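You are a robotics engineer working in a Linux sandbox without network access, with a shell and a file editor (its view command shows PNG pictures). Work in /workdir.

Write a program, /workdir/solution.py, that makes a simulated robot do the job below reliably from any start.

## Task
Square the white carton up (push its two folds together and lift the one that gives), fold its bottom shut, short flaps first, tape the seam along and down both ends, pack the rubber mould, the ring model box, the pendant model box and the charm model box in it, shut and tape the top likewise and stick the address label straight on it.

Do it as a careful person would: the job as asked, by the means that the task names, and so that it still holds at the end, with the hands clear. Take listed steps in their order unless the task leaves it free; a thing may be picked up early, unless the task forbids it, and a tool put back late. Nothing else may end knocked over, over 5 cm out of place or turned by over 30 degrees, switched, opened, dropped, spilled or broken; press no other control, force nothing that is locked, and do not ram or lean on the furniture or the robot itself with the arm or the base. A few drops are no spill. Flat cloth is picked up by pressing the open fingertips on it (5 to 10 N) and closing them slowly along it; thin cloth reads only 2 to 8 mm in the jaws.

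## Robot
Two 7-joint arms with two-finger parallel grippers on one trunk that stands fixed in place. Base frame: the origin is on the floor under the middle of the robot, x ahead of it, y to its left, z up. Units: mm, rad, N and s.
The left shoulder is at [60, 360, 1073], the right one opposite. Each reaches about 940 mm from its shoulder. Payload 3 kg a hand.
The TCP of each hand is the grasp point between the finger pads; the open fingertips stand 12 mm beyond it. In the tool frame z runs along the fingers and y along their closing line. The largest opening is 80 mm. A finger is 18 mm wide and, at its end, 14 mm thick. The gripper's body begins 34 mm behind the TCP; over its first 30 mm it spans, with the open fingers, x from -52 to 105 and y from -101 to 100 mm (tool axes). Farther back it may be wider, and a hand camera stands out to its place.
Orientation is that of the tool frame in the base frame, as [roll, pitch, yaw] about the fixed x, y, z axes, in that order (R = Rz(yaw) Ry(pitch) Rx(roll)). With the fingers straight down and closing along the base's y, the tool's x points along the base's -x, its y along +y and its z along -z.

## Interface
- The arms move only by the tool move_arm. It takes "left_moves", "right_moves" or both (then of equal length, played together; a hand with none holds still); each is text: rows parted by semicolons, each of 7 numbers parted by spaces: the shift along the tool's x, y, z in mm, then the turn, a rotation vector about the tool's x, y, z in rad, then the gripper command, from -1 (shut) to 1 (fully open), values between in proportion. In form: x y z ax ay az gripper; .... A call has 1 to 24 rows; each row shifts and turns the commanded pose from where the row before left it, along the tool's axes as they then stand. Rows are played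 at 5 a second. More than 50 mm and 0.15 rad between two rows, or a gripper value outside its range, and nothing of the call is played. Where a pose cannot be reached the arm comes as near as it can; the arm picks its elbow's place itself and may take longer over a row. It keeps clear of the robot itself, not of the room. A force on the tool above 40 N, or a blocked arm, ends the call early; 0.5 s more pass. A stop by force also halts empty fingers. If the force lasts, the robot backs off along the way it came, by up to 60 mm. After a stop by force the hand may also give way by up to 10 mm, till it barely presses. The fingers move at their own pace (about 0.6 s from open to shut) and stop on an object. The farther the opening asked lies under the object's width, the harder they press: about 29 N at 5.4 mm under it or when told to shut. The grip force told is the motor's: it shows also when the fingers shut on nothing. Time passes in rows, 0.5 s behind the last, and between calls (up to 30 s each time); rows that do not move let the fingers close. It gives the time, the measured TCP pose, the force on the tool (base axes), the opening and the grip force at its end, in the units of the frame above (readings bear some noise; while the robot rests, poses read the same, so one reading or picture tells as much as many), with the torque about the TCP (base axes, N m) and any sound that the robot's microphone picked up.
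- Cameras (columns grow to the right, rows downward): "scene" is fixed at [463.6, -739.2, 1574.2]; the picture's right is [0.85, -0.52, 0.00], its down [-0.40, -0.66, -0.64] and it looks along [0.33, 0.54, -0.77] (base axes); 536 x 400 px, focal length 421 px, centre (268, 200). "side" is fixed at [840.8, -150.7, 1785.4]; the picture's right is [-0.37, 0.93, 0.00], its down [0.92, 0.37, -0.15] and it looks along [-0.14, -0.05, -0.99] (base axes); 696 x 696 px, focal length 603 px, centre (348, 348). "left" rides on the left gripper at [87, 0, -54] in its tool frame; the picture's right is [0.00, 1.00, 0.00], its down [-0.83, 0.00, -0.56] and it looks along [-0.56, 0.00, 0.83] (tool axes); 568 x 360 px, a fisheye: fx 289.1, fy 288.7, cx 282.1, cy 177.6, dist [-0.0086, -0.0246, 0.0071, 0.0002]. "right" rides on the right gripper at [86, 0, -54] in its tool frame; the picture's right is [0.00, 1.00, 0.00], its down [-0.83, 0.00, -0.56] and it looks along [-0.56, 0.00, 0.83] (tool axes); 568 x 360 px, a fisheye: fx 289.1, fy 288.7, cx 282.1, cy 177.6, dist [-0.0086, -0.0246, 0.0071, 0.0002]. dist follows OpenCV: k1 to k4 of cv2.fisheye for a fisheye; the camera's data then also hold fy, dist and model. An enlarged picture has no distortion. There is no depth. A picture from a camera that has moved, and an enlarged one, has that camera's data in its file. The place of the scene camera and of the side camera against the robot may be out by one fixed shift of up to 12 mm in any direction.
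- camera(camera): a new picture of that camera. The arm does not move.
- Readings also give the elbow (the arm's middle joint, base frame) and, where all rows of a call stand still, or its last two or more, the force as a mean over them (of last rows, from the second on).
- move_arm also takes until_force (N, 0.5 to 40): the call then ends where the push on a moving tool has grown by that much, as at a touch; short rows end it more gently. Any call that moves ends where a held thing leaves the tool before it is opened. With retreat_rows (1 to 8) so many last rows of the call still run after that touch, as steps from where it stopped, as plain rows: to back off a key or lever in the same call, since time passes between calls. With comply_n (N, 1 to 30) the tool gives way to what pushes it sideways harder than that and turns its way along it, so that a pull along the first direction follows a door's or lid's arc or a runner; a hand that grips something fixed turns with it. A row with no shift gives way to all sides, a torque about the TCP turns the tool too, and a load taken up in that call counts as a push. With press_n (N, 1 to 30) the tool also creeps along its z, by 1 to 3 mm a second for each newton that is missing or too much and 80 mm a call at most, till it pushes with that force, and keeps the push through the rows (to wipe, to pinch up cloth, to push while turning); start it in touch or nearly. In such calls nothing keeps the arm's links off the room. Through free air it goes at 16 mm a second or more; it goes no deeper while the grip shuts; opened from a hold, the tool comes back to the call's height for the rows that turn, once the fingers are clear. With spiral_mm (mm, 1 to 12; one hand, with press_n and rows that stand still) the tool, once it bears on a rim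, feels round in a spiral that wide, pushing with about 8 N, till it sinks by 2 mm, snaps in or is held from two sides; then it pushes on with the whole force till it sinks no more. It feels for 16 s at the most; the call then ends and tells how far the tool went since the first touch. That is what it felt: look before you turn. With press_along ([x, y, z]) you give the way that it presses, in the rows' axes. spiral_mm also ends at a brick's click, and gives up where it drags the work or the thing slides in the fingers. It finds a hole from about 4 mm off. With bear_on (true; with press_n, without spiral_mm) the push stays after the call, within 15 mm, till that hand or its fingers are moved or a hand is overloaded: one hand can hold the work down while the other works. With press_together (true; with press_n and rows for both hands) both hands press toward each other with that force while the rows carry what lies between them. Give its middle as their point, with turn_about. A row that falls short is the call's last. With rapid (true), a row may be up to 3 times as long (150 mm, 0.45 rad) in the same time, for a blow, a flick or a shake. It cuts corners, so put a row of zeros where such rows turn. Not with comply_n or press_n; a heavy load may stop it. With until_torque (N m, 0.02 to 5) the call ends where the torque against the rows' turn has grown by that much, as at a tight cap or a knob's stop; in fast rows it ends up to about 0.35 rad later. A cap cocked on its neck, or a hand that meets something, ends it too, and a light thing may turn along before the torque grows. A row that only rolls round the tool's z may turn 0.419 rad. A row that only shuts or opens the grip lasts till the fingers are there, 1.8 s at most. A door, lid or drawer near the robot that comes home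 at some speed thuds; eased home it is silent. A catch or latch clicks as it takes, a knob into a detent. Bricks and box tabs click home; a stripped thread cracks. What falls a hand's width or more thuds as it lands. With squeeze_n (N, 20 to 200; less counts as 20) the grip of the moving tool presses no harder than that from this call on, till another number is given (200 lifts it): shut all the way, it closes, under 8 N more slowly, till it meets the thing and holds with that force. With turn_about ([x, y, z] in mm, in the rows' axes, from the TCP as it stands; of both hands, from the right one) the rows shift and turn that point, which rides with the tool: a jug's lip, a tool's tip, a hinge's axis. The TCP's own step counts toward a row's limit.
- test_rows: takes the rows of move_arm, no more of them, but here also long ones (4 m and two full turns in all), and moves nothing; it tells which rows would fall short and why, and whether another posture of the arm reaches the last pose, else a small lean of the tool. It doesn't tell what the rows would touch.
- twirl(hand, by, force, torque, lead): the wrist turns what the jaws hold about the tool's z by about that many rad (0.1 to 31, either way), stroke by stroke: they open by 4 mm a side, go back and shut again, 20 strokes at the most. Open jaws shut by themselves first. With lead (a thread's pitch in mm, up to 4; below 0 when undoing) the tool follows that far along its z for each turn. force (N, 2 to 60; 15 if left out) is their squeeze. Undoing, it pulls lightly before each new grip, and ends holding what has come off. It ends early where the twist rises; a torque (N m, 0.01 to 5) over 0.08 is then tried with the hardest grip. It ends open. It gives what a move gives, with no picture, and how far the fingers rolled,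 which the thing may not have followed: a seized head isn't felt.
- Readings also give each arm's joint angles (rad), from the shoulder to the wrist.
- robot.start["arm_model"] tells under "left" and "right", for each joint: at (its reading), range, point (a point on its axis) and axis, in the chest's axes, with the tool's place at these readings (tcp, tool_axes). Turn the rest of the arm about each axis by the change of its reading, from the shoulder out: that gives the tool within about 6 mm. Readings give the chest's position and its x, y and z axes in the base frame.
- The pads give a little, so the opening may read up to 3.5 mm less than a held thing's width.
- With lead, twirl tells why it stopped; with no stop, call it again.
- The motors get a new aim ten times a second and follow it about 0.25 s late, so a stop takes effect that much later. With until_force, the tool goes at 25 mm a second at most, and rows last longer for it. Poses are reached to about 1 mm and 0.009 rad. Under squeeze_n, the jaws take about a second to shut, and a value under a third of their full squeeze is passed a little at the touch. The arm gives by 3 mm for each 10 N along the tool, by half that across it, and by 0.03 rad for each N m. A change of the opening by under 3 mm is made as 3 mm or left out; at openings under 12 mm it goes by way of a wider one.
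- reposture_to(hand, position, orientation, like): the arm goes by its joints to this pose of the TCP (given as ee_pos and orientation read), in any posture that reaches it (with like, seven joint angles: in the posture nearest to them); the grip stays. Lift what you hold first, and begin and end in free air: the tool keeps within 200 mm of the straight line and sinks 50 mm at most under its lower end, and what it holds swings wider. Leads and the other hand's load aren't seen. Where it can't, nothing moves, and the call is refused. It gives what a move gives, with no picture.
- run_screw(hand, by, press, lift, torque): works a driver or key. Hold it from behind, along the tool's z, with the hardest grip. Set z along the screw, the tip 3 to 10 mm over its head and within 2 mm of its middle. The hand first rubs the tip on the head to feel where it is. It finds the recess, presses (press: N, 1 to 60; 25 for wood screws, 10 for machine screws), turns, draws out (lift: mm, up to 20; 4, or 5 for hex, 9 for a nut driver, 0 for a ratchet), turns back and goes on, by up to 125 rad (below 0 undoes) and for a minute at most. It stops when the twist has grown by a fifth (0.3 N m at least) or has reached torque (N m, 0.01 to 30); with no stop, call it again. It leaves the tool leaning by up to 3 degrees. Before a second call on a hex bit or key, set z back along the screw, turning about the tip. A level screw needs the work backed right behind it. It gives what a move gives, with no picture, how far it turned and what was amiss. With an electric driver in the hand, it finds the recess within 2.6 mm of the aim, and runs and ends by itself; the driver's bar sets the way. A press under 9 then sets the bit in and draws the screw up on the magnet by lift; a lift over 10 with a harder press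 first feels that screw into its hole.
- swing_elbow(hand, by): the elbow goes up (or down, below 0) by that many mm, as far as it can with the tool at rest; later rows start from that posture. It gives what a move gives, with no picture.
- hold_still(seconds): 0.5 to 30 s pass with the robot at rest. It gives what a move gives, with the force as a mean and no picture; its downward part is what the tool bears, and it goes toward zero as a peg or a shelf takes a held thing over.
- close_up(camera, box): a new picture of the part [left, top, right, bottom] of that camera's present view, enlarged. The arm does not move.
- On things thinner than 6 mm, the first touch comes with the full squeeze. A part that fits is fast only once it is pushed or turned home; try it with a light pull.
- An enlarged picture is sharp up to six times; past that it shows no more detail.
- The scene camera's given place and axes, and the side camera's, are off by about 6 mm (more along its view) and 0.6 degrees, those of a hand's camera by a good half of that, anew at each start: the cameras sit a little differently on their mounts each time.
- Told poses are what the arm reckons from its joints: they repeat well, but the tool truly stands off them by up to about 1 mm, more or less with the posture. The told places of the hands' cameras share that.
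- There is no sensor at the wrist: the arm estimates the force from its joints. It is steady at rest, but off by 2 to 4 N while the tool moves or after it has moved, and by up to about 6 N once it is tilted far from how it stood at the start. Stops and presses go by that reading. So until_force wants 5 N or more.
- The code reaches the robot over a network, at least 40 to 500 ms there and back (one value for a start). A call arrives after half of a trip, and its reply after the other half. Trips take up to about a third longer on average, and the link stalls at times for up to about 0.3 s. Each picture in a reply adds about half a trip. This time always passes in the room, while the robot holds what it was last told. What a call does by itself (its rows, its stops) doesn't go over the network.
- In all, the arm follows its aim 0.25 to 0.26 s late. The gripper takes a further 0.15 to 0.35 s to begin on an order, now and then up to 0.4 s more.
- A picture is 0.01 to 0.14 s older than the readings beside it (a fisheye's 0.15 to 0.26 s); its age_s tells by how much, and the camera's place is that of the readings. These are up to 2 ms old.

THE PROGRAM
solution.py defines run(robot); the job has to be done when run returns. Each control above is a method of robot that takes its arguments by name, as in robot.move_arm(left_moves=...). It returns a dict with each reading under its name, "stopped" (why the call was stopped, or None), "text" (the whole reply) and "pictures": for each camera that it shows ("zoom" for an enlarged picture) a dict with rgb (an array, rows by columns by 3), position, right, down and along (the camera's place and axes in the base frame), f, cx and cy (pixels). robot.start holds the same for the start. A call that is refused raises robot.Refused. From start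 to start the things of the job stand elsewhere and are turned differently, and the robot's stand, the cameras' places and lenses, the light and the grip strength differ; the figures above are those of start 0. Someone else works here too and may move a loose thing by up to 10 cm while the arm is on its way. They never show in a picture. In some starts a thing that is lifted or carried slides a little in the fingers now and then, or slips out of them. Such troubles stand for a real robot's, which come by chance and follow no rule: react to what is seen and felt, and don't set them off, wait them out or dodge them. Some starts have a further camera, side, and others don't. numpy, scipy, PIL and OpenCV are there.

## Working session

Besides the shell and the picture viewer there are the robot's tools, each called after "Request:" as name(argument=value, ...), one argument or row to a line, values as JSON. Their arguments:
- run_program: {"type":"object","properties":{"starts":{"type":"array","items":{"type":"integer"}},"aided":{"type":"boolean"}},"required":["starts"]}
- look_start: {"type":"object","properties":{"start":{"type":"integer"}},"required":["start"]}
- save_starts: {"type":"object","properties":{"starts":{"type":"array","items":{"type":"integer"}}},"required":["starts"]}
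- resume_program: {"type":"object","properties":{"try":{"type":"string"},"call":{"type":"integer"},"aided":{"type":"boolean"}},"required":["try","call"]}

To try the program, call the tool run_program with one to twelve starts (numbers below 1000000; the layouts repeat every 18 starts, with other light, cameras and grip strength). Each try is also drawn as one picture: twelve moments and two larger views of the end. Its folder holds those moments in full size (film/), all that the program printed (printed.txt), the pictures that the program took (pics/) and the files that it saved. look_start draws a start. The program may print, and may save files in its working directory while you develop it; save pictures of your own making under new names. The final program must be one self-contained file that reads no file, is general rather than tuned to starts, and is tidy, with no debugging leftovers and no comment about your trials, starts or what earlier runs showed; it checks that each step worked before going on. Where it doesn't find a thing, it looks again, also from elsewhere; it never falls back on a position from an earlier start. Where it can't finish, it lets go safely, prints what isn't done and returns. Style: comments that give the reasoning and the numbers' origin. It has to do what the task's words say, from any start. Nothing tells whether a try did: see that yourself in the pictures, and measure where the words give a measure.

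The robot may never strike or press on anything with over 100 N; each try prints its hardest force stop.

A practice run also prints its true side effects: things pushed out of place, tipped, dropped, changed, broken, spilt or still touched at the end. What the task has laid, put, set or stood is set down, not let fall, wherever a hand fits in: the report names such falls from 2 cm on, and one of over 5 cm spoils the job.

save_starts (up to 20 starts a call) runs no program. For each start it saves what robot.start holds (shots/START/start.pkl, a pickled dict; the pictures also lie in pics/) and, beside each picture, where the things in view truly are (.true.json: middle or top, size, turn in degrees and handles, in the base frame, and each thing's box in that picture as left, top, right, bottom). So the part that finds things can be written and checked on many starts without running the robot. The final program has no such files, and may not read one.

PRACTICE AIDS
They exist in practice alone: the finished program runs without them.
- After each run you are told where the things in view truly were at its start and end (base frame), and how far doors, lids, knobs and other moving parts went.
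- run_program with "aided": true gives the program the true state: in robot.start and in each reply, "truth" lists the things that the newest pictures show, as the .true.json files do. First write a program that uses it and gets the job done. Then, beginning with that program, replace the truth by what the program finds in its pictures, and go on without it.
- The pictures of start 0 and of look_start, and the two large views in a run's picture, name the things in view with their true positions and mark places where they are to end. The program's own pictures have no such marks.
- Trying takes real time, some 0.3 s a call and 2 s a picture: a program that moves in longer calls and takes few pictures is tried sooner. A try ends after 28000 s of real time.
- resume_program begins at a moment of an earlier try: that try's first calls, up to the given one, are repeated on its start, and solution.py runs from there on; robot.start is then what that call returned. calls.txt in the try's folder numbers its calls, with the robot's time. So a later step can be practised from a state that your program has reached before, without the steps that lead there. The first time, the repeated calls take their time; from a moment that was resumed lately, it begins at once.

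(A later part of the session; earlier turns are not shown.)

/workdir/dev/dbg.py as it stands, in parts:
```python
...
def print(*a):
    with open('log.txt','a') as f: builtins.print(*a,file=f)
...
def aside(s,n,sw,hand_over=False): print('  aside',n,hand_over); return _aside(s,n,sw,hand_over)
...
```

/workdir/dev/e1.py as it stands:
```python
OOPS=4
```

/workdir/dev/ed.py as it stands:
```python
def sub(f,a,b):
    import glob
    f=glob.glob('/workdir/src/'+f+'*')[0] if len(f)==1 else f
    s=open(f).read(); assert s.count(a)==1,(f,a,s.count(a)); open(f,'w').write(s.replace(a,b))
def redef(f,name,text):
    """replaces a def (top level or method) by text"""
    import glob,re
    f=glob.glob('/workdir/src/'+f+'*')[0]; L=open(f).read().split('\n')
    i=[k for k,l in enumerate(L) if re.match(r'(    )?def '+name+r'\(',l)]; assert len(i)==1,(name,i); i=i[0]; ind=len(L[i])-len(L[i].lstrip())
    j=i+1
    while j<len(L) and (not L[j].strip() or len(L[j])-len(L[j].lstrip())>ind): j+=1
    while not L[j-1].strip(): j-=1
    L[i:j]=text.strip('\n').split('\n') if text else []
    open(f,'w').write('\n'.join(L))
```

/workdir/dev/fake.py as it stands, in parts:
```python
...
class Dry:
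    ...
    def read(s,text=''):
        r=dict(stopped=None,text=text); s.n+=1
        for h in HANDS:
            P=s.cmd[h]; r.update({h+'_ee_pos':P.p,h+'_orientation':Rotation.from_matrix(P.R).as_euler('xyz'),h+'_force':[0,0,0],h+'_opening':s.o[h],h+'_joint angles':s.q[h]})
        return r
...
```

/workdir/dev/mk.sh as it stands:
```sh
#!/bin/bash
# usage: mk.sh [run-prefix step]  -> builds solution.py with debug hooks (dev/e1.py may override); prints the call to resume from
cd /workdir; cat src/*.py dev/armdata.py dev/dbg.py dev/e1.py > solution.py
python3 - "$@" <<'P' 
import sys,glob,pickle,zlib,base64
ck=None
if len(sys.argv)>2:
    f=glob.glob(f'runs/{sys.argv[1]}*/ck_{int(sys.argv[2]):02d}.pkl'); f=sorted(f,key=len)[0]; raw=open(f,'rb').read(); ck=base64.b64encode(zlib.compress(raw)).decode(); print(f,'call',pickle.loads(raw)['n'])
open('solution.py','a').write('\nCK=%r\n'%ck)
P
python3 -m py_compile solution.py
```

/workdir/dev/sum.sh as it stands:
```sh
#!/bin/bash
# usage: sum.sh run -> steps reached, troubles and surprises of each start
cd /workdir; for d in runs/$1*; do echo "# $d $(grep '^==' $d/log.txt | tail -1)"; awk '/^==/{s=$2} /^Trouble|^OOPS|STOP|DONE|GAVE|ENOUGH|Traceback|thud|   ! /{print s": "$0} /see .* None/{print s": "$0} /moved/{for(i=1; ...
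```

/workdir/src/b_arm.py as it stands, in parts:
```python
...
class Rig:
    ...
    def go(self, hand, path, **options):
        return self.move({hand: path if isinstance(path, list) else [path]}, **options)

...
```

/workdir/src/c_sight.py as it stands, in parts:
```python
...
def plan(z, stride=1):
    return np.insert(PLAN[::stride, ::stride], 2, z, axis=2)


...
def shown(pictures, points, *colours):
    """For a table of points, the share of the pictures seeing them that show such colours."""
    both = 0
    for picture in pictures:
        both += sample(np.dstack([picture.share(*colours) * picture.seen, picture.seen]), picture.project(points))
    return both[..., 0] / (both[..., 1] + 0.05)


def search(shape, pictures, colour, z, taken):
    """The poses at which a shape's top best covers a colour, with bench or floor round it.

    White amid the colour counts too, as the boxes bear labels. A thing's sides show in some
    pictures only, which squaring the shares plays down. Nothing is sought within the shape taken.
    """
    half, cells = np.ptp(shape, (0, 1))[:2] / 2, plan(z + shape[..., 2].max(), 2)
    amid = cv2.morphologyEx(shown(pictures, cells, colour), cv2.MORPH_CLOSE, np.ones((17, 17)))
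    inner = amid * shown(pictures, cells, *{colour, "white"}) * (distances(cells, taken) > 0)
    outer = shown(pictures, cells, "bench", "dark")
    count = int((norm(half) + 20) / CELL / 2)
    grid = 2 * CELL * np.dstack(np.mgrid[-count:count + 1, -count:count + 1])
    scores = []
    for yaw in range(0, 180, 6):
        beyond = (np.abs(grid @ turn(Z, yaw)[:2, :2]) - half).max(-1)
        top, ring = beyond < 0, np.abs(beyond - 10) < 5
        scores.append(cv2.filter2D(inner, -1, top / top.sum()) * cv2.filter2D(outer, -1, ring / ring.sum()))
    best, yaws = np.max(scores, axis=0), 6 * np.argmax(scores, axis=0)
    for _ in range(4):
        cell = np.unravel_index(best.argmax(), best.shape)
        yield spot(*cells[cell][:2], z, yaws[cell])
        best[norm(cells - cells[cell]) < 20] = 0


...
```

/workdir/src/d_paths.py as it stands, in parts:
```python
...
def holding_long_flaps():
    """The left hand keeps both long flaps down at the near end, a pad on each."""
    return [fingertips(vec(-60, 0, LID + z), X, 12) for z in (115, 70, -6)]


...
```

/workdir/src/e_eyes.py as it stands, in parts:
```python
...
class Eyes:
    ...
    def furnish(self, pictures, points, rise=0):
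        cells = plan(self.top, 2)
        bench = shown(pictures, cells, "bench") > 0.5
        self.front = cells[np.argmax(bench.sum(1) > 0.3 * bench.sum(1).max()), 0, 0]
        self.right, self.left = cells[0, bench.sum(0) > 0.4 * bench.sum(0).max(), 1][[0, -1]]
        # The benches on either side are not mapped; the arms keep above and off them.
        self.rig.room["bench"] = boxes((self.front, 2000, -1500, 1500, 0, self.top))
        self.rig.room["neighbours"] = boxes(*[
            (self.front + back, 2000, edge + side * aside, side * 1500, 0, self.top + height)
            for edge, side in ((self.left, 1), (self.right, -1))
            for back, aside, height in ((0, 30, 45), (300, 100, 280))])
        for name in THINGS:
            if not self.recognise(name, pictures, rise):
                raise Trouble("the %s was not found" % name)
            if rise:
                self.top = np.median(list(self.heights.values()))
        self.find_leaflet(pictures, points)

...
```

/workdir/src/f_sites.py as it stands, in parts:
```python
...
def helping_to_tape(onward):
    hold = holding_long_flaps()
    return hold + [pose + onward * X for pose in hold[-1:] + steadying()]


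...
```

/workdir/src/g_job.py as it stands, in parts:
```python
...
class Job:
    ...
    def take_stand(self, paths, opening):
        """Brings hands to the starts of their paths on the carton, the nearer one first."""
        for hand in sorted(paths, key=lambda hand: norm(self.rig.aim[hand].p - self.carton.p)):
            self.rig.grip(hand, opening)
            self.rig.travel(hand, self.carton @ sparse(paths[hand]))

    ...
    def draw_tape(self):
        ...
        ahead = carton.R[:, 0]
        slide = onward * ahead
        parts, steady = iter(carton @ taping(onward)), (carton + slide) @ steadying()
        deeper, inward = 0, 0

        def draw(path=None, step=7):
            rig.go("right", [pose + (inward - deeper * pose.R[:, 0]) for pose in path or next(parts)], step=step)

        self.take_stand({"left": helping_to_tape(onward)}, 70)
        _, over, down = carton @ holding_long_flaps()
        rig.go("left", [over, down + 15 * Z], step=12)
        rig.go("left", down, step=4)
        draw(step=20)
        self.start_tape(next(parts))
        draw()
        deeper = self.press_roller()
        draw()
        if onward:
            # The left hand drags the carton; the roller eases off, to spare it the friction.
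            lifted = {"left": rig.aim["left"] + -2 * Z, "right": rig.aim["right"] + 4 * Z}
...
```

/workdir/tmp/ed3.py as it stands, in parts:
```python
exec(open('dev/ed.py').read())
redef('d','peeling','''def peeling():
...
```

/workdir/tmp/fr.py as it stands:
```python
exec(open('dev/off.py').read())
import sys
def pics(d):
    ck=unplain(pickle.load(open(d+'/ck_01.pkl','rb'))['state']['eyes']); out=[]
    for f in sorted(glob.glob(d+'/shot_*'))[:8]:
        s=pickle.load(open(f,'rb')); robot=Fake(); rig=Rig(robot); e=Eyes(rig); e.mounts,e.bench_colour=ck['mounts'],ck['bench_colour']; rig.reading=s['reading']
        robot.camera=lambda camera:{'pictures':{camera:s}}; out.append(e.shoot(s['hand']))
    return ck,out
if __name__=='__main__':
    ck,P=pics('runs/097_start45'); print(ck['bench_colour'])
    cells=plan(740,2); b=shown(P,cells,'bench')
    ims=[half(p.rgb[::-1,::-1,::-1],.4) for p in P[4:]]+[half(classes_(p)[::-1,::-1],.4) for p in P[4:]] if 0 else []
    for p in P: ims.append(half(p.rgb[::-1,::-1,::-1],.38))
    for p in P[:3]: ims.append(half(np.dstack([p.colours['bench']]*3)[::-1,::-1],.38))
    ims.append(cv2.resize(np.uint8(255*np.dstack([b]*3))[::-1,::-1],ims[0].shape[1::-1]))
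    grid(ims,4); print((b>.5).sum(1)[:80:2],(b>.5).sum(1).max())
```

View /workdir/tmp/m.png

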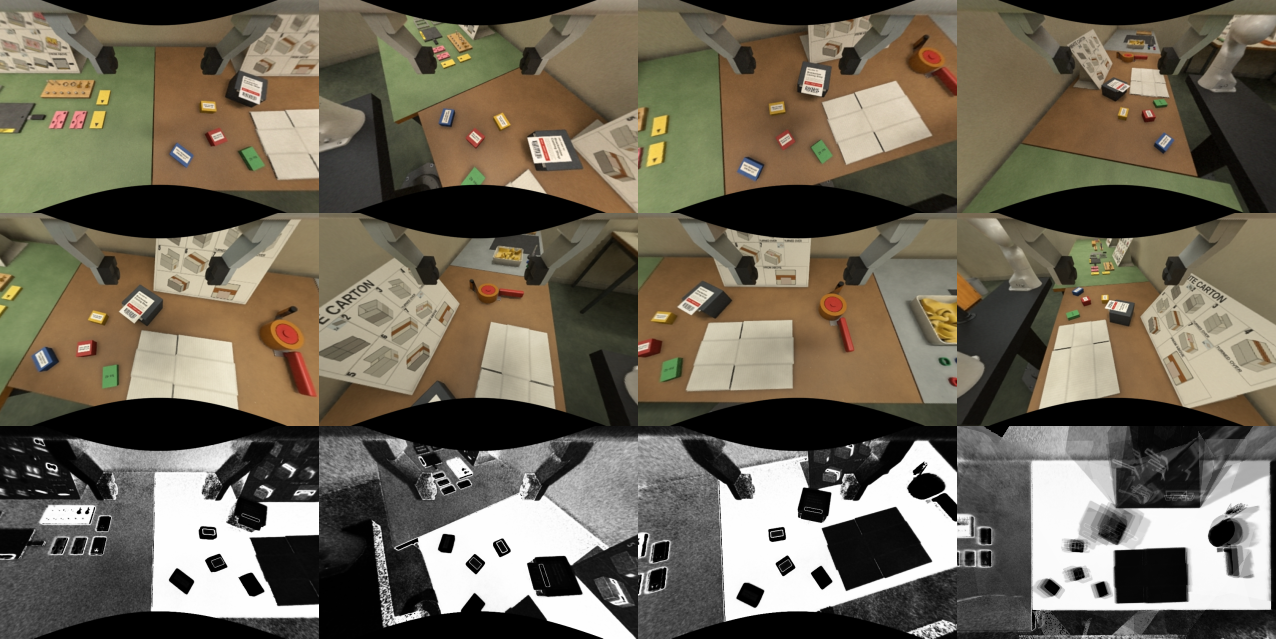

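```bash
cd /workdir && export OMP_NUM_THREADS=1 && cat > tmp/e.py <<'E'
exec(open('dev/ed.py').read())
sub('c','''def search(shape''','''def stretch(counts, share):
    """First and last index of the run of counts that most exceeds a share of their greatest."""
    total = np.append(0, np.cumsum(counts - share * counts.max()))
    end = np.argmax(total - np.minimum.accumulate(total))
    return [total[:end].argmin(), end - 1]


def search(shape''')
sub('e','''cells[np.argmax(bench.sum(1) > 0.3 * bench.sum(1).max()), 0, 0]''','''cells[stretch(bench.sum(1), 0.3)[0], 0, 0]''')
sub('e','''cells[0, bench.sum(0) > 0.4 * bench.sum(0).max(), 1][[0, -1]]''','''cells[0, stretch(bench.sum(0), 0.3), 1]''')
sub('g','''        self.take_stand({"left": helping_to_tape(onward)}, 70)
        _, over, down = carton @ holding_long_flaps()
        rig.go("left", [over, down + 15 * Z], step=12)
''','''        # The pads land wide apart, as one that caught a flap's edge would drag the carton aside.
        self.take_stand({"left": helping_to_tape(onward)}, 80)
        _, over, down = carton @ holding_long_flaps()
        rig.go("left", [over, down + 15 * Z], step=12)
        rig.jaws["left"] = 70
''')
E
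python3 tmp/e.py; cat > tmp/fr2.py <<'E'
exec(open('tmp/fr.py').read().split("if __name__")[0])
for d in sorted(glob.glob('runs/09[3-7]_*'))[int(sys.argv[1])::2]:
    if not glob.glob(d+'/ck_01.pkl') or len(glob.glob(d+'/shot_00[0-4]*'))<8: continue
    ck,P=pics(d); cells=plan(ck['top'],2); b=shown(P,cells,'bench')>.5
    c=b.sum(0); i,j=stretch(c,.3); r=b.sum(1); k=stretch(r,.3)
    print(d[5:],int(d.split('start')[1].split('_')[0])%18,cells[k,0,0],cells[0,[i,j],1],'was',ck['front'],ck['right'],ck['left'],'out/in',round(max(c[:max(i-4,0)].max(initial=0),c[j+4:].max())/c.max(),2),round(np.mean(c[j+4:])/c.max(),2),round(c[i+4:j-4].min()/c.max(),2))
E
(python3 tmp/fr2.py 0 > tmp/a.txt & python3 tmp/fr2.py 1 > tmp/b.txt; wait); cat tmp/a.txt tmp/b.txt | sort -k2 -n
```

```text
097_start54 0 [ 480.  1182.5] [-930.   277.5] was 480.0 -930.0 277.5 out/in 0.26 0.05 0.18
094_start19 1 [ 432.5 1137.5] [-875.  325.] was 432.5 -875.0 325.0 out/in 0.22 0.03 0.26
097_start37 1 [ 432.5 1140. ] [-882.5  322.5] was 432.5 -882.5 322.5 out/in 0.22 0.04 0.24
097_start39 3 [ 337.5 1035. ] [-875.  325.] was 337.5 -875.0 325.0 out/in 0.17 0.02 0.06
097_start40 4 [ 382.5 1087.5] [-780.   427.5] was 382.5 -780.0 427.5 out/in 0.19 0.01 0.07
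094_start23 5 [ 435.  1137.5] [-825.  375.] was 435.0 -825.0 375.0 out/in 0.17 0.01 0.17
097_start43 7 [ 530.  1197.5] [-927.5  277.5] was 530.0 -927.5 275.0 out/in 0.29 0.08 0.24
094_start8 8 [ 385. 1085.] [-927.5  275. ] was 385.0 -927.5 272.5 out/in 0.22 0.05 0.27
097_start44 8 [ 382.5 1090. ] [-922.5  277.5] was 382.5 -922.5 277.5 out/in 0.23 0.07 0.25
094_start9 9 [ 335. 1040.] [-927.5  277.5] was 335.0 -927.5 275.0 out/in 0.22 0.04 0.11
097_start45 9 [ 335.  1197.5] [-922.5  280. ] was 200.0 -922.5 277.5 out/in 0.25 0.1 0.11
097_start46 10 [ 332.5 1030. ] [-875.   327.5] was 332.5 -872.5 327.5 out/in 0.2 0.03 0.22
094_start12 12 [ 432.5 1135. ] [-827.5  375. ] was 432.5 -827.5 375.0 out/in 0.14 0.01 0.22
094_start13 13 [ 385. 1085.] [-775.   427.5] was 385.0 -775.0 427.5 out/in 0.09 0.0 0.19
094_start14 14 [ 385. 1095.] [-835.   377.5] was 385.0 -835.0 377.5 out/in 0.16 0.01 0.05
094_start16 16 [ 432.5 1137.5] [-780.  425.] was 432.5 -780.0 425.0 out/in 0.12 0.0 0.18
```

```bash
cd /workdir && rm runs/097_start45/ck_01.pkl && dev/mk.sh && df -h . | tail -1
```

```text
/dev/vda        252G  7.4G   74G  10% /
```

Request:
run_program(
  starts=[45,57,64,30,32,33,35,38],
  aided=true,
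)

```text
start 45: the program ran to its end; ended at 1855 s after 1062 calls; force stops 0; side effects: none; picture: runs/099_start45/film.png
truly, at the start (base frame, mm): white carton middle [493.0, -248.0, 742.0], turned -88.0 degrees; rubber mould middle [432.0, -77.0, 750.0], turned 109.0 degrees; white carton inside top [451.0, -249.0, 818.0], turned -88.0 degrees; ring model box middle [503.0, 37.0, 758.0], turned -71.0 degrees; pendant model box middle [442.0, 172.0, 755.0], turned -127.0 degrees; charm model box middle [628.0, 43.0, 755.0], turned -95.0 degrees; address label middle [681.0, -118.0, 815.0], turned -117.0 degrees; white carton back bottom flap middle [411.0, -401.0, 751.0], turned to 0.0 degrees (shut 90.0, open 0.0); white carton right bottom flap middle [416.0, -431.0, 744.0], turned to -0.0 degrees (shut 90.0, open 0.0); white carton back wall middle [497.0, -398.0, 751.0], turned to 178.0 degrees (shut 90.0, open 0.0); white carton front bottom flap middle [406.0, -251.0, 742.0], turned to 0.0 degrees (shut 90.0, open 0.0); white carton left bottom flap middle [409.0, -221.0, 748.0], turned to 0.0 degrees (shut 90.0, open 0.0); white carton right wall middle [498.0, -428.0, 744.0], turned to 2.0 degrees (shut 90.0, open 0.0); white carton left wall middle [492.0, -218.0, 748.0], turned to 2.0 degrees (shut 90.0, open 0.0); white carton back top flap middle [584.0, -395.0, 751.0], turned to 0.0 degrees (shut 90.0, open 0.0); white carton right top flap middle [581.0, -425.0, 744.0], turned to -0.0 degrees (shut 90.0, open 0.0)
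truly, at the end (base frame, mm): white carton middle [481.0, -314.0, 790.0], turned -179.0 degrees; rubber mould middle [482.0, -197.0, 754.0], turned 0.0 degrees; white carton inside top [480.0, -237.0, 748.0], turned -179.0 degrees; ring model box middle [478.0, -282.0, 762.0], turned -180.0 degrees; pendant model box middle [479.0, -203.0, 779.0], turned 90.0 degrees; charm model box middle [480.0, -279.0, 795.0], turned -90.0 degrees; address label middle [477.0, -199.0, 840.0], turned -90.0 degrees
truly, parts that move: white carton back bottom flap turns from 90 (shut) to 0 (open) degrees: 0 at the start, -16.6 to 90.3 on the way, 90 at the end; white carton right bottom flap turns from 90 (shut) to 0 (open) degrees: -0 at the start, -0 to 107.2 on the way, 89.7 at the end; white carton back wall turns from 90 (shut) to 0 (open) degrees: 178 at the start, 80.7 to 178 on the way, 91.1 at the end; white carton front bottom flap turns from 90 (shut) to 0 (open) degrees: 0 at the start, -16.1 to 90.3 on the way, 90 at the end; white carton left bottom flap turns from 90 (shut) to 0 (open) degrees: 0 at the start, 0 to 108.5 on the way, 89.7 at the end; white carton right wall turns from 90 (shut) to 0 (open) degrees: 2 at the start, 2 to 99.3 on the way, 88.9 at the end; white carton left wall turns from 90 (shut) to 0 (open) degrees: 2 at the start, 2 to 99.3 on the way, 88.9 at the end; white carton back top flap turns from 90 (shut) to 0 (open) degrees: 0 at the start, -1.5 to 90.3 on the way, 90.2 at the end

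start 57: the program ran to its end; ended at 1742 s after 989 calls; force stops 0; side effects: none; picture: runs/099_start57/film.png
truly, at the start (base frame, mm): white carton middle [519.0, -210.0, 742.0], turned -31.0 degrees; rubber mould middle [535.0, 27.0, 750.0], turned -10.0 degrees; white carton inside top [497.0, -246.0, 818.0], turned -31.0 degrees; ring model box middle [385.0, -1.0, 758.0], turned -112.0 degrees; pendant model box middle [434.0, 122.0, 755.0], turned 21.0 degrees; charm model box middle [566.0, 181.0, 755.0], turned 125.0 degrees; address label middle [640.0, -5.0, 815.0], turned -103.0 degrees; white carton left bottom flap middle [450.0, -264.0, 748.0], turned to 0.0 degrees (shut 90.0, open 0.0); white carton front bottom flap middle [474.0, -283.0, 742.0], turned to 0.0 degrees (shut 90.0, open 0.0); white carton left wall middle [493.0, -194.0, 748.0], turned to 2.0 degrees (shut 90.0, open 0.0); white carton back bottom flap middle [602.0, -361.0, 751.0], turned to 0.0 degrees (shut 90.0, open 0.0); white carton back wall middle [647.0, -288.0, 751.0], turned to 178.0 degrees (shut 90.0, open 0.0); white carton left top flap middle [536.0, -124.0, 748.0], turned to 0.0 degrees (shut 90.0, open 0.0); white carton front top flap middle [564.0, -136.0, 742.0], turned to 0.0 degrees (shut 90.0, open 0.0); white carton back top flap middle [692.0, -214.0, 751.0], turned to 0.0 degrees (shut 90.0, open 0.0); white carton right top flap middle [715.0, -233.0, 744.0], turned to -0.0 degrees (shut 90.0, open 0.0)
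truly, at the end (base frame, mm): white carton middle [599.0, -319.0, 790.0], turned -180.0 degrees; rubber mould middle [597.0, -201.0, 754.0], turned -179.0 degrees; white carton inside top [599.0, -242.0, 748.0], turned -180.0 degrees; ring model box middle [597.0, -285.0, 762.0], turned -89.0 degrees; pendant model box middle [596.0, -205.0, 779.0], turned -90.0 degrees; charm model box middle [597.0, -281.0, 795.0], turned -89.0 degrees; address label middle [593.0, -208.0, 840.0], turned -90.0 degrees
truly, parts that move: white carton left bottom flap turns from 90 (shut) to 0 (open) degrees: 0 at the start, 0 to 109.4 on the way, 89.7 at the end; white carton front bottom flap turns from 90 (shut) to 0 (open) degrees: 0 at the start, -1.5 to 90.3 on the way, 90 at the end; white carton left wall turns from 90 (shut) to 0 (open) degrees: 2 at the start, 2 to 99.1 on the way, 88.9 at the end; white carton back bottom flap turns from 90 (shut) to 0 (open) degrees: 0 at the start, -1.5 to 90.3 on the way, 90 at the end; white carton back wall turns from 90 (shut) to 0 (open) degrees: 178 at the start, 80.9 to 178 on the way, 91.1 at the end; white carton left top flap turns from 90 (shut) to 0 (open) degrees: 0 at the start, 0 to 107.9 on the way, 89.8 at the end; white carton front top flap turns from 90 (shut) to 0 (open) degrees: 0 at the start, -1.5 to 90.3 on the way, 90.1 at the end; white carton back top flap turns from 90 (shut) to 0 (open) degrees: 0 at the start, -1.5 to 90.3 on the way, 90.2 at the end

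start 64: the program ran to its end; ended at 1549 s after 855 calls; force stops 0; side effects: none; picture: runs/099_start64/film.png
truly, at the start (base frame, mm): rubber mould middle [643.0, 147.0, 750.0], turned 69.0 degrees; white carton inside top [610.0, -204.0, 818.0], turned -97.0 degrees; ring model box middle [468.0, -210.0, 758.0], turned 70.0 degrees; pendant model box middle [528.0, 21.0, 755.0], turned -179.0 degrees; charm model box middle [401.0, -49.0, 755.0], turned 125.0 degrees; address label middle [665.0, -14.0, 815.0], turned -71.0 degrees; white carton back bottom flap middle [548.0, -347.0, 751.0], turned to 0.0 degrees (shut 90.0, open 0.0); label feeder middle [690.0, -6.0, 777.0], turned -71.0 degrees; white carton right bottom flap middle [549.0, -378.0, 744.0], turned to -0.0 degrees (shut 90.0, open 0.0); white carton front bottom flap middle [566.0, -199.0, 742.0], turned to 0.0 degrees (shut 90.0, open 0.0); white carton back wall middle [634.0, -358.0, 751.0], turned to 178.0 degrees (shut 90.0, open 0.0); white carton left bottom flap middle [573.0, -169.0, 748.0], turned to 0.0 degrees (shut 90.0, open 0.0); white carton right wall middle [631.0, -388.0, 744.0], turned to 2.0 degrees (shut 90.0, open 0.0); white carton left wall middle [655.0, -179.0, 748.0], turned to 2.0 degrees (shut 90.0, open 0.0); white carton back top flap middle [720.0, -368.0, 751.0], turned to 0.0 degrees (shut 90.0, open 0.0); white carton right top flap middle [712.0, -397.0, 744.0], turned to -0.0 degrees (shut 90.0, open 0.0)
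truly, at the end (base frame, mm): white carton middle [603.0, -318.0, 790.0], turned -180.0 degrees; rubber mould middle [601.0, -200.0, 754.0], turned 180.0 degrees; white carton inside top [603.0, -242.0, 748.0], turned -180.0 degrees; ring model box middle [602.0, -285.0, 762.0], turned -89.0 degrees; pendant model box middle [602.0, -206.0, 779.0], turned -90.0 degrees; charm model box middle [602.0, -281.0, 795.0], turned 90.0 degrees; address label middle [600.0, -209.0, 840.0], turned -90.0 degrees
truly, parts that move: white carton back bottom flap turns from 90 (shut) to 0 (open) degrees: 0 at the start, -1.5 to 90.3 on the way, 90 at the end; white carton right bottom flap turns from 90 (shut) to 0 (open) degrees: -0 at the start, -0 to 108.4 on the way, 89.7 at the end; white carton front bottom flap turns from 90 (shut) to 0 (open) degrees: 0 at the start, -1.7 to 90.3 on the way, 90 at the end; white carton back wall turns from 90 (shut) to 0 (open) degrees: 178 at the start, 80.6 to 178 on the way, 91 at the end; white carton left bottom flap turns from 90 (shut) to 0 (open) degrees: 0 at the start, 0 to 110 on the way, 89.7 at the end; white carton right wall turns from 90 (shut) to 0 (open) degrees: 2 at the start, 2 to 99.4 on the way, 89 at the end; white carton left wall turns from 90 (shut) to 0 (open) degrees: 2 at the start, 2 to 99.4 on the way, 89 at the end; white carton back top flap turns from 90 (shut) to 0 (open) degrees: 0 at the start, -1.4 to 90.3 on the way, 90.2 at the end

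start 30: the program ran to its end; ended at 1965 s after 1126 calls; force stops 0; side effects: none; picture: runs/099_start30/film.png
truly, at the start (base frame, mm): white carton middle [692.0, -216.0, 742.0], turned -100.0 degrees; rubber mould middle [679.0, 213.0, 750.0], turned -100.0 degrees; white carton inside top [651.0, -208.0, 818.0], turned -100.0 degrees; ring model box middle [583.0, 108.0, 758.0], turned -157.0 degrees; pendant model box middle [572.0, 255.0, 755.0], turned 173.0 degrees; charm model box middle [625.0, -22.0, 755.0], turned -6.0 degrees; address label middle [688.0, 95.0, 815.0], turned -96.0 degrees; white carton front bottom flap middle [607.0, -201.0, 742.0], turned to 0.0 degrees (shut 90.0, open 0.0); white carton left bottom flap middle [616.0, -172.0, 748.0], turned to 0.0 degrees (shut 90.0, open 0.0); white carton back bottom flap middle [581.0, -348.0, 751.0], turned to 0.0 degrees (shut 90.0, open 0.0); label feeder middle [714.0, 92.0, 777.0], turned -96.0 degrees; white carton right bottom flap middle [580.0, -379.0, 744.0], turned to -0.0 degrees (shut 90.0, open 0.0); white carton left wall middle [698.0, -186.0, 748.0], turned to 2.0 degrees (shut 90.0, open 0.0); white carton back wall middle [666.0, -363.0, 751.0], turned to 178.0 degrees (shut 90.0, open 0.0); white carton right wall middle [661.0, -393.0, 744.0], turned to 2.0 degrees (shut 90.0, open 0.0); white carton left top flap middle [779.0, -200.0, 748.0], turned to 0.0 degrees (shut 90.0, open 0.0)
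truly, at the end (base frame, mm): white carton middle [594.0, -258.0, 790.0], turned 168.0 degrees; rubber mould middle [616.0, -143.0, 754.0], turned 168.0 degrees; white carton inside top [610.0, -183.0, 748.0], turned 168.0 degrees; ring model box middle [602.0, -224.0, 762.0], turned 79.0 degrees; pendant model box middle [616.0, -141.0, 779.0], turned 168.0 degrees; charm model box middle [600.0, -218.0, 795.0], turned 78.0 degrees; address label middle [615.0, -147.0, 840.0], turned -101.0 degrees
truly, parts that move: white carton front bottom flap turns from 90 (shut) to 0 (open) degrees: 0 at the start, -15.9 to 90.3 on the way, 89.9 at the end; white carton left bottom flap turns from 90 (shut) to 0 (open) degrees: 0 at the start, 0 to 107.8 on the way, 89.7 at the end; white carton back bottom flap turns from 90 (shut) to 0 (open) degrees: 0 at the start, -16.3 to 90.3 on the way, 89.9 at the end; white carton right bottom flap turns from 90 (shut) to 0 (open) degrees: -0 at the start, -0 to 109.3 on the way, 89.7 at the end; white carton left wall turns from 90 (shut) to 0 (open) degrees: 2 at the start, 2 to 99.1 on the way, 89 at the end; white carton back wall turns from 90 (shut) to 0 (open) degrees: 178 at the start, 80.9 to 178 on the way, 91 at the end; white carton right wall turns from 90 (shut) to 0 (open) degrees: 2 at the start, 2 to 99.1 on the way, 89 at the end; white carton left top flap turns from 90 (shut) to 0 (open) degrees: 0 at the start, -1.2 to 107.2 on the way, 89.8 at the end

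start 32: the program ran to its end; ended at 1697 s after 926 calls; force stops 0; side effects: none; picture: runs/099_start32/film.png
truly, at the start (base frame, mm): white carton middle [534.0, -145.0, 742.0], turned -23.0 degrees; rubber mould middle [559.0, 93.0, 750.0], turned 115.0 degrees; white carton inside top [518.0, -184.0, 818.0], turned -23.0 degrees; ring model box middle [446.0, 104.0, 758.0], turned 145.0 degrees; pendant model box middle [629.0, 267.0, 755.0], turned -126.0 degrees; charm model box middle [509.0, 232.0, 755.0], turned 178.0 degrees; address label middle [728.0, 75.0, 815.0], turned -103.0 degrees; white carton front bottom flap middle [500.0, -224.0, 742.0], turned to 0.0 degrees (shut 90.0, open 0.0); white carton left bottom flap middle [474.0, -209.0, 748.0], turned to 0.0 degrees (shut 90.0, open 0.0); white carton back bottom flap middle [638.0, -284.0, 751.0], turned to 0.0 degrees (shut 90.0, open 0.0); white carton left wall middle [507.0, -133.0, 748.0], turned to 2.0 degrees (shut 90.0, open 0.0); white carton right bottom flap middle [667.0, -292.0, 744.0], turned to -0.0 degrees (shut 90.0, open 0.0); white carton back wall middle [672.0, -204.0, 751.0], turned to 178.0 degrees (shut 90.0, open 0.0); white carton left top flap middle [539.0, -57.0, 748.0], turned to 0.0 degrees (shut 90.0, open 0.0); white carton front top flap middle [568.0, -66.0, 742.0], turned to 0.0 degrees (shut 90.0, open 0.0); white carton back top flap middle [706.0, -125.0, 751.0], turned to 0.0 degrees (shut 90.0, open 0.0)
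truly, at the end (base frame, mm): white carton middle [589.0, -217.0, 790.0], turned 180.0 degrees; rubber mould middle [591.0, -99.0, 754.0], turned 0.0 degrees; white carton inside top [590.0, -140.0, 748.0], turned 180.0 degrees; ring model box middle [587.0, -184.0, 762.0], turned 0.0 degrees; pendant model box middle [593.0, -105.0, 779.0], turned 90.0 degrees; charm model box middle [587.0, -179.0, 795.0], turned 90.0 degrees; address label middle [588.0, -108.0, 840.0], turned -90.0 degrees
truly, parts that move: white carton front bottom flap turns from 90 (shut) to 0 (open) degrees: 0 at the start, -1.4 to 90.3 on the way, 90 at the end; white carton left bottom flap turns from 90 (shut) to 0 (open) degrees: 0 at the start, 0 to 110.2 on the way, 89.7 at the end; white carton back bottom flap turns from 90 (shut) to 0 (open) degrees: 0 at the start, -1.5 to 90.3 on the way, 90 at the end; white carton left wall turns from 90 (shut) to 0 (open) degrees: 2 at the start, 2 to 99.4 on the way, 88.9 at the end; white carton right bottom flap turns from 90 (shut) to 0 (open) degrees: -0 at the start, -0 to 105.6 on the way, 89.7 at the end; white carton back wall turns from 90 (shut) to 0 (open) degrees: 178 at the start, 80.6 to 178 on the way, 91.1 at the end; white carton left top flap turns from 90 (shut) to 0 (open) degrees: 0 at the start, -0.4 to 106.7 on the way, 89.9 at the end; white carton front top flap turns from 90 (shut) to 0 (open) degrees: 0 at the start, -1.5 to 90.3 on the way, 90.2 at the end

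start 33: the program ran to its end; ended at 1590 s after 943 calls; force stops 0; side effects: none; picture: runs/099_start33/film.png
truly, at the start (base frame, mm): white carton middle [738.0, -282.0, 742.0], turned -111.0 degrees; rubber mould middle [703.0, -53.0, 750.0], turned -41.0 degrees; white carton inside top [699.0, -267.0, 818.0], turned -111.0 degrees; ring model box middle [623.0, 55.0, 758.0], turned 133.0 degrees; pendant model box middle [736.0, 79.0, 755.0], turned 118.0 degrees; charm model box middle [681.0, 209.0, 755.0], turned -141.0 degrees; address label middle [856.0, 33.0, 815.0], turned -87.0 degrees; white carton back bottom flap middle [604.0, -391.0, 751.0], turned to 0.0 degrees (shut 90.0, open 0.0); white carton right bottom flap middle [597.0, -421.0, 744.0], turned to -0.0 degrees (shut 90.0, open 0.0); white carton back wall middle [685.0, -422.0, 751.0], turned to 178.0 degrees (shut 90.0, open 0.0); white carton front bottom flap middle [658.0, -251.0, 742.0], turned to 0.0 degrees (shut 90.0, open 0.0); label feeder middle [882.0, 35.0, 777.0], turned -87.0 degrees; white carton left bottom flap middle [672.0, -224.0, 748.0], turned to 0.0 degrees (shut 90.0, open 0.0); white carton left wall middle [749.0, -254.0, 748.0], turned to 2.0 degrees (shut 90.0, open 0.0); white carton back top flap middle [766.0, -453.0, 751.0], turned to 0.0 degrees (shut 90.0, open 0.0); white carton front top flap middle [819.0, -313.0, 742.0], turned to 0.0 degrees (shut 90.0, open 0.0)
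truly, at the end (base frame, mm): white carton middle [640.0, -239.0, 790.0], turned 120.0 degrees; rubber mould middle [739.0, -180.0, 754.0], turned 121.0 degrees; white carton inside top [706.0, -200.0, 748.0], turned 120.0 degrees; ring model box middle [670.0, -220.0, 762.0], turned -59.0 degrees; pendant model box middle [735.0, -183.0, 779.0], turned 32.0 degrees; charm model box middle [673.0, -219.0, 795.0], turned 31.0 degrees; address label middle [736.0, -180.0, 840.0], turned -150.0 degrees
truly, parts that move: white carton back bottom flap turns from 90 (shut) to 0 (open) degrees: 0 at the start, -1.5 to 90.2 on the way, 90 at the end; white carton right bottom flap turns from 90 (shut) to 0 (open) degrees: -0 at the start, -0 to 106.7 on the way, 89.7 at the end; white carton back wall turns from 90 (shut) to 0 (open) degrees: 178 at the start, 81.1 to 178 on the way, 91 at the end; white carton front bottom flap turns from 90 (shut) to 0 (open) degrees: 0 at the start, -1.8 to 90.3 on the way, 90 at the end; white carton left bottom flap turns from 90 (shut) to 0 (open) degrees: 0 at the start, 0 to 105.9 on the way, 89.7 at the end; white carton left wall turns from 90 (shut) to 0 (open) degrees: 2 at the start, 2 to 98.9 on the way, 89 at the end; white carton back top flap turns from 90 (shut) to 0 (open) degrees: 0 at the start, -0.9 to 90.3 on the way, 90 at the end; white carton front top flap turns from 90 (shut) to 0 (open) degrees: 0 at the start, -1.5 to 90.3 on the way, 90 at the end

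start 35: the program ran to its end; ended at 1641 s after 964 calls; force stops 0; side effects: none; picture: runs/099_start35/film.png
truly, at the start (base frame, mm): white carton middle [654.0, -116.0, 742.0], turned -85.0 degrees; rubber mould middle [621.0, 177.0, 750.0], turned -73.0 degrees; white carton inside top [612.0, -120.0, 818.0], turned -85.0 degrees; ring model box middle [472.0, 141.0, 758.0], turned -6.0 degrees; pendant model box middle [503.0, 363.0, 755.0], turned 83.0 degrees; charm model box middle [641.0, 387.0, 755.0], turned 125.0 degrees; address label middle [775.0, 150.0, 815.0], turned -86.0 degrees; white carton back bottom flap middle [582.0, -273.0, 751.0], turned to 0.0 degrees (shut 90.0, open 0.0); white carton front bottom flap middle [568.0, -124.0, 742.0], turned to 0.0 degrees (shut 90.0, open 0.0); white carton left bottom flap middle [569.0, -94.0, 748.0], turned to 0.0 degrees (shut 90.0, open 0.0); white carton back wall middle [668.0, -265.0, 751.0], turned to 178.0 degrees (shut 90.0, open 0.0); white carton left wall middle [651.0, -86.0, 748.0], turned to 2.0 degrees (shut 90.0, open 0.0); white carton right wall middle [671.0, -295.0, 744.0], turned to 2.0 degrees (shut 90.0, open 0.0); white carton back top flap middle [754.0, -257.0, 751.0], turned to 0.0 degrees (shut 90.0, open 0.0); white carton front top flap middle [740.0, -108.0, 742.0], turned to 0.0 degrees (shut 90.0, open 0.0); white carton left top flap middle [733.0, -78.0, 748.0], turned to 0.0 degrees (shut 90.0, open 0.0)
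truly, at the end (base frame, mm): white carton middle [632.0, -218.0, 790.0], turned 121.0 degrees; rubber mould middle [734.0, -157.0, 754.0], turned -61.0 degrees; white carton inside top [698.0, -179.0, 748.0], turned 121.0 degrees; ring model box middle [659.0, -201.0, 762.0], turned -59.0 degrees; pendant model box middle [728.0, -160.0, 779.0], turned -149.0 degrees; charm model box middle [663.0, -197.0, 795.0], turned 31.0 degrees; address label middle [726.0, -159.0, 840.0], turned -150.0 degrees
truly, parts that move: white carton back bottom flap turns from 90 (shut) to 0 (open) degrees: 0 at the start, -1.5 to 90.3 on the way, 90 at the end; white carton front bottom flap turns from 90 (shut) to 0 (open) degrees: 0 at the start, -2 to 90.3 on the way, 90 at the end; white carton left bottom flap turns from 90 (shut) to 0 (open) degrees: 0 at the start, 0 to 109.2 on the way, 89.7 at the end; white carton back wall turns from 90 (shut) to 0 (open) degrees: 178 at the start, 82.5 to 178 on the way, 91.1 at the end; white carton left wall turns from 90 (shut) to 0 (open) degrees: 2 at the start, 2 to 97.5 on the way, 88.9 at the end; white carton right wall turns from 90 (shut) to 0 (open) degrees: 2 at the start, 2 to 97.5 on the way, 88.9 at the end; white carton back top flap turns from 90 (shut) to 0 (open) degrees: 0 at the start, -1.2 to 90.3 on the way, 90 at the end; white carton front top flap turns from 90 (shut) to 0 (open) degrees: 0 at the start, -1.5 to 90.3 on the way, 90 at the end

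start 38: the program ran to its end; ended at 1530 s after 810 calls; force stops 0; side effects: none; picture: runs/099_start38/film.png
truly, at the start (base frame, mm): white carton middle [540.0, -135.0, 742.0], turned -65.0 degrees; rubber mould middle [586.0, 121.0, 750.0], turned -176.0 degrees; white carton inside top [502.0, -153.0, 818.0], turned -65.0 degrees; ring model box middle [472.0, 45.0, 758.0], turned -29.0 degrees; pendant model box middle [541.0, 205.0, 755.0], turned 1.0 degrees; charm model box middle [476.0, 132.0, 755.0], turned 164.0 degrees; address label middle [700.0, 172.0, 815.0], turned -83.0 degrees; white carton back bottom flap middle [525.0, -308.0, 751.0], turned to 0.0 degrees (shut 90.0, open 0.0); white carton front bottom flap middle [462.0, -172.0, 742.0], turned to 0.0 degrees (shut 90.0, open 0.0); white carton left bottom flap middle [453.0, -143.0, 748.0], turned to 0.0 degrees (shut 90.0, open 0.0); white carton right bottom flap middle [542.0, -333.0, 744.0], turned to -0.0 degrees (shut 90.0, open 0.0); label feeder middle [726.0, 175.0, 777.0], turned -83.0 degrees; white carton back wall middle [604.0, -271.0, 751.0], turned to 178.0 degrees (shut 90.0, open 0.0); white carton left wall middle [527.0, -108.0, 748.0], turned to 2.0 degrees (shut 90.0, open 0.0); white carton back top flap middle [682.0, -234.0, 751.0], turned to 0.0 degrees (shut 90.0, open 0.0); white carton left top flap middle [602.0, -73.0, 748.0], turned to 0.0 degrees (shut 90.0, open 0.0)
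truly, at the end (base frame, mm): white carton middle [604.0, -278.0, 790.0], turned -180.0 degrees; rubber mould middle [601.0, -152.0, 758.0], turned -89.0 degrees; white carton inside top [604.0, -202.0, 748.0], turned -180.0 degrees; ring model box middle [599.0, -244.0, 762.0], turned -179.0 degrees; pendant model box middle [600.0, -165.0, 783.0], turned 91.0 degrees; charm model box middle [599.0, -239.0, 795.0], turned -89.0 degrees; address label middle [601.0, -169.0, 840.0], turned -90.0 degrees
truly, parts that move: white carton back bottom flap turns from 90 (shut) to 0 (open) degrees: 0 at the start, -1.5 to 90.3 on the way, 90 at the end; white carton front bottom flap turns from 90 (shut) to 0 (open) degrees: 0 at the start, -1.4 to 90.3 on the way, 90 at the end; white carton left bottom flap turns from 90 (shut) to 0 (open) degrees: 0 at the start, 0 to 108.6 on the way, 89.7 at the end; white carton right bottom flap turns from 90 (shut) to 0 (open) degrees: -0 at the start, -0 to 105.4 on the way, 89.7 at the end; white carton back wall turns from 90 (shut) to 0 (open) degrees: 178 at the start, 80.7 to 178 on the way, 91.1 at the end; white carton left wall turns from 90 (shut) to 0 (open) degrees: 2 at the start, 2 to 99.3 on the way, 88.9 at the end; white carton back top flap turns from 90 (shut) to 0 (open) degrees: 0 at the start, -1.5 to 90.3 on the way, 90.2 at the end; white carton left top flap turns from 90 (shut) to 0 (open) degrees: 0 at the start, 0 to 108.2 on the way, 89.9 at the end
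```

```bash
cd /workdir && dev/sum.sh 099; grep TAPED runs/099_*/log.txt | sed 's/runs.099_//; s/.log.txt//'
```

```text
# runs/099_start30 == 12 stick the label on #1049 t=1850
9:   see charm #665 [810.4 190.1 740. ] -10.9 moved 80.1 4.2 q87/2 true [808.0, 190.0, 755.0] -10.0
11: Trouble: the tape does not run along the seam and down both ends
11: OOPS #912 Trouble <lambda>/tape/check_tape
12: DONE #1126 t=1964
# runs/099_start32 == 12 stick the label on #853 t=1587
12: DONE #926 t=1697
# runs/099_start33 == 12 stick the label on #864 t=1477
12: DONE #943 t=1590
# runs/099_start35 == 12 stick the label on #884 t=1526
12: DONE #964 t=1641
# runs/099_start38 == 12 stick the label on #733 t=1407
12: DONE #810 t=1530
# runs/099_start45 == 12 stick the label on #977 t=1732
12:    ! left hand out of reach, approached as far as the arm can row 3 (row 3: the arm would meet the other arm; short by 23.0 mm and 0.0 rad)
12: Trouble: the left arm did not reach its pose
12: OOPS #1009 Trouble address/lay_label/shift/go/move/move
12: DONE #1062 t=1855
# runs/099_start57 == 12 stick the label on #912 t=1627
1:   see carton #99 [ 410.3 -149.4  740. ] -70.9 moved 11.9 25.1 q94/2 
12: DONE #989 t=1742
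# runs/099_start64 == 12 stick the label on #778 t=1433
12: DONE #854 t=1549
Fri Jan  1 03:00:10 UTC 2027
start30:  TAPED #374 -1 True #############################..................
start30:  TAPED #427 1 True ##############################.................
start30:  TAPED #875 -1 True ###############################################
start30:  TAPED #912 1 False ###############################################
start30:  TAPED #1013 -1 True ###############################################
start30:  TAPED #1049 1 True ###############################################
start32:  TAPED #336 -1 True #############################..................
start32:  TAPED #387 1 True #############################..................
start32:  TAPED #814 -1 True ###############################################
start32:  TAPED #853 1 True ###############################################
start33:  TAPED #369 -1 True #############################..................
start33:  TAPED #420 1 True #############################..................
start33:  TAPED #827 -1 True ###############################################
start33:  TAPED #864 1 True ###############################################
start35:  TAPED #348 -1 True #############################..................
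start35:  TAPED #398 1 True #############################..................
start35:  TAPED #846 -1 True ###############################################
start35:  TAPED #884 1 True ###############################################
start38:  TAPED #292 -1 True ############################...................
start38:  TAPED #343 1 True #############################..................
start38:  TAPED #695 -1 True ###############################################
start38:  TAPED #733 1 True ###############################################
start45:  TAPED #423 -1 True #############################..................
start45:  TAPED #477 1 True #############################..................
start45:  TAPED #934 -1 True ###############################################
start45:  TAPED #977 1 True ###############################################
start57:  TAPED #348 -1 True ############################...................
start57:  TAPED #438 1 True ##############################.................
start57:  TAPED #875 -1 True ###############################################
start57:  TAPED #912 1 True ###############################################
start64:  TAPED #322 -1 True #############################..................
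start64:  TAPED #373 1 True ##############################.................
start64:  TAPED #740 -1 True ###############################################
start64:  TAPED #778 1 True ###############################################
```

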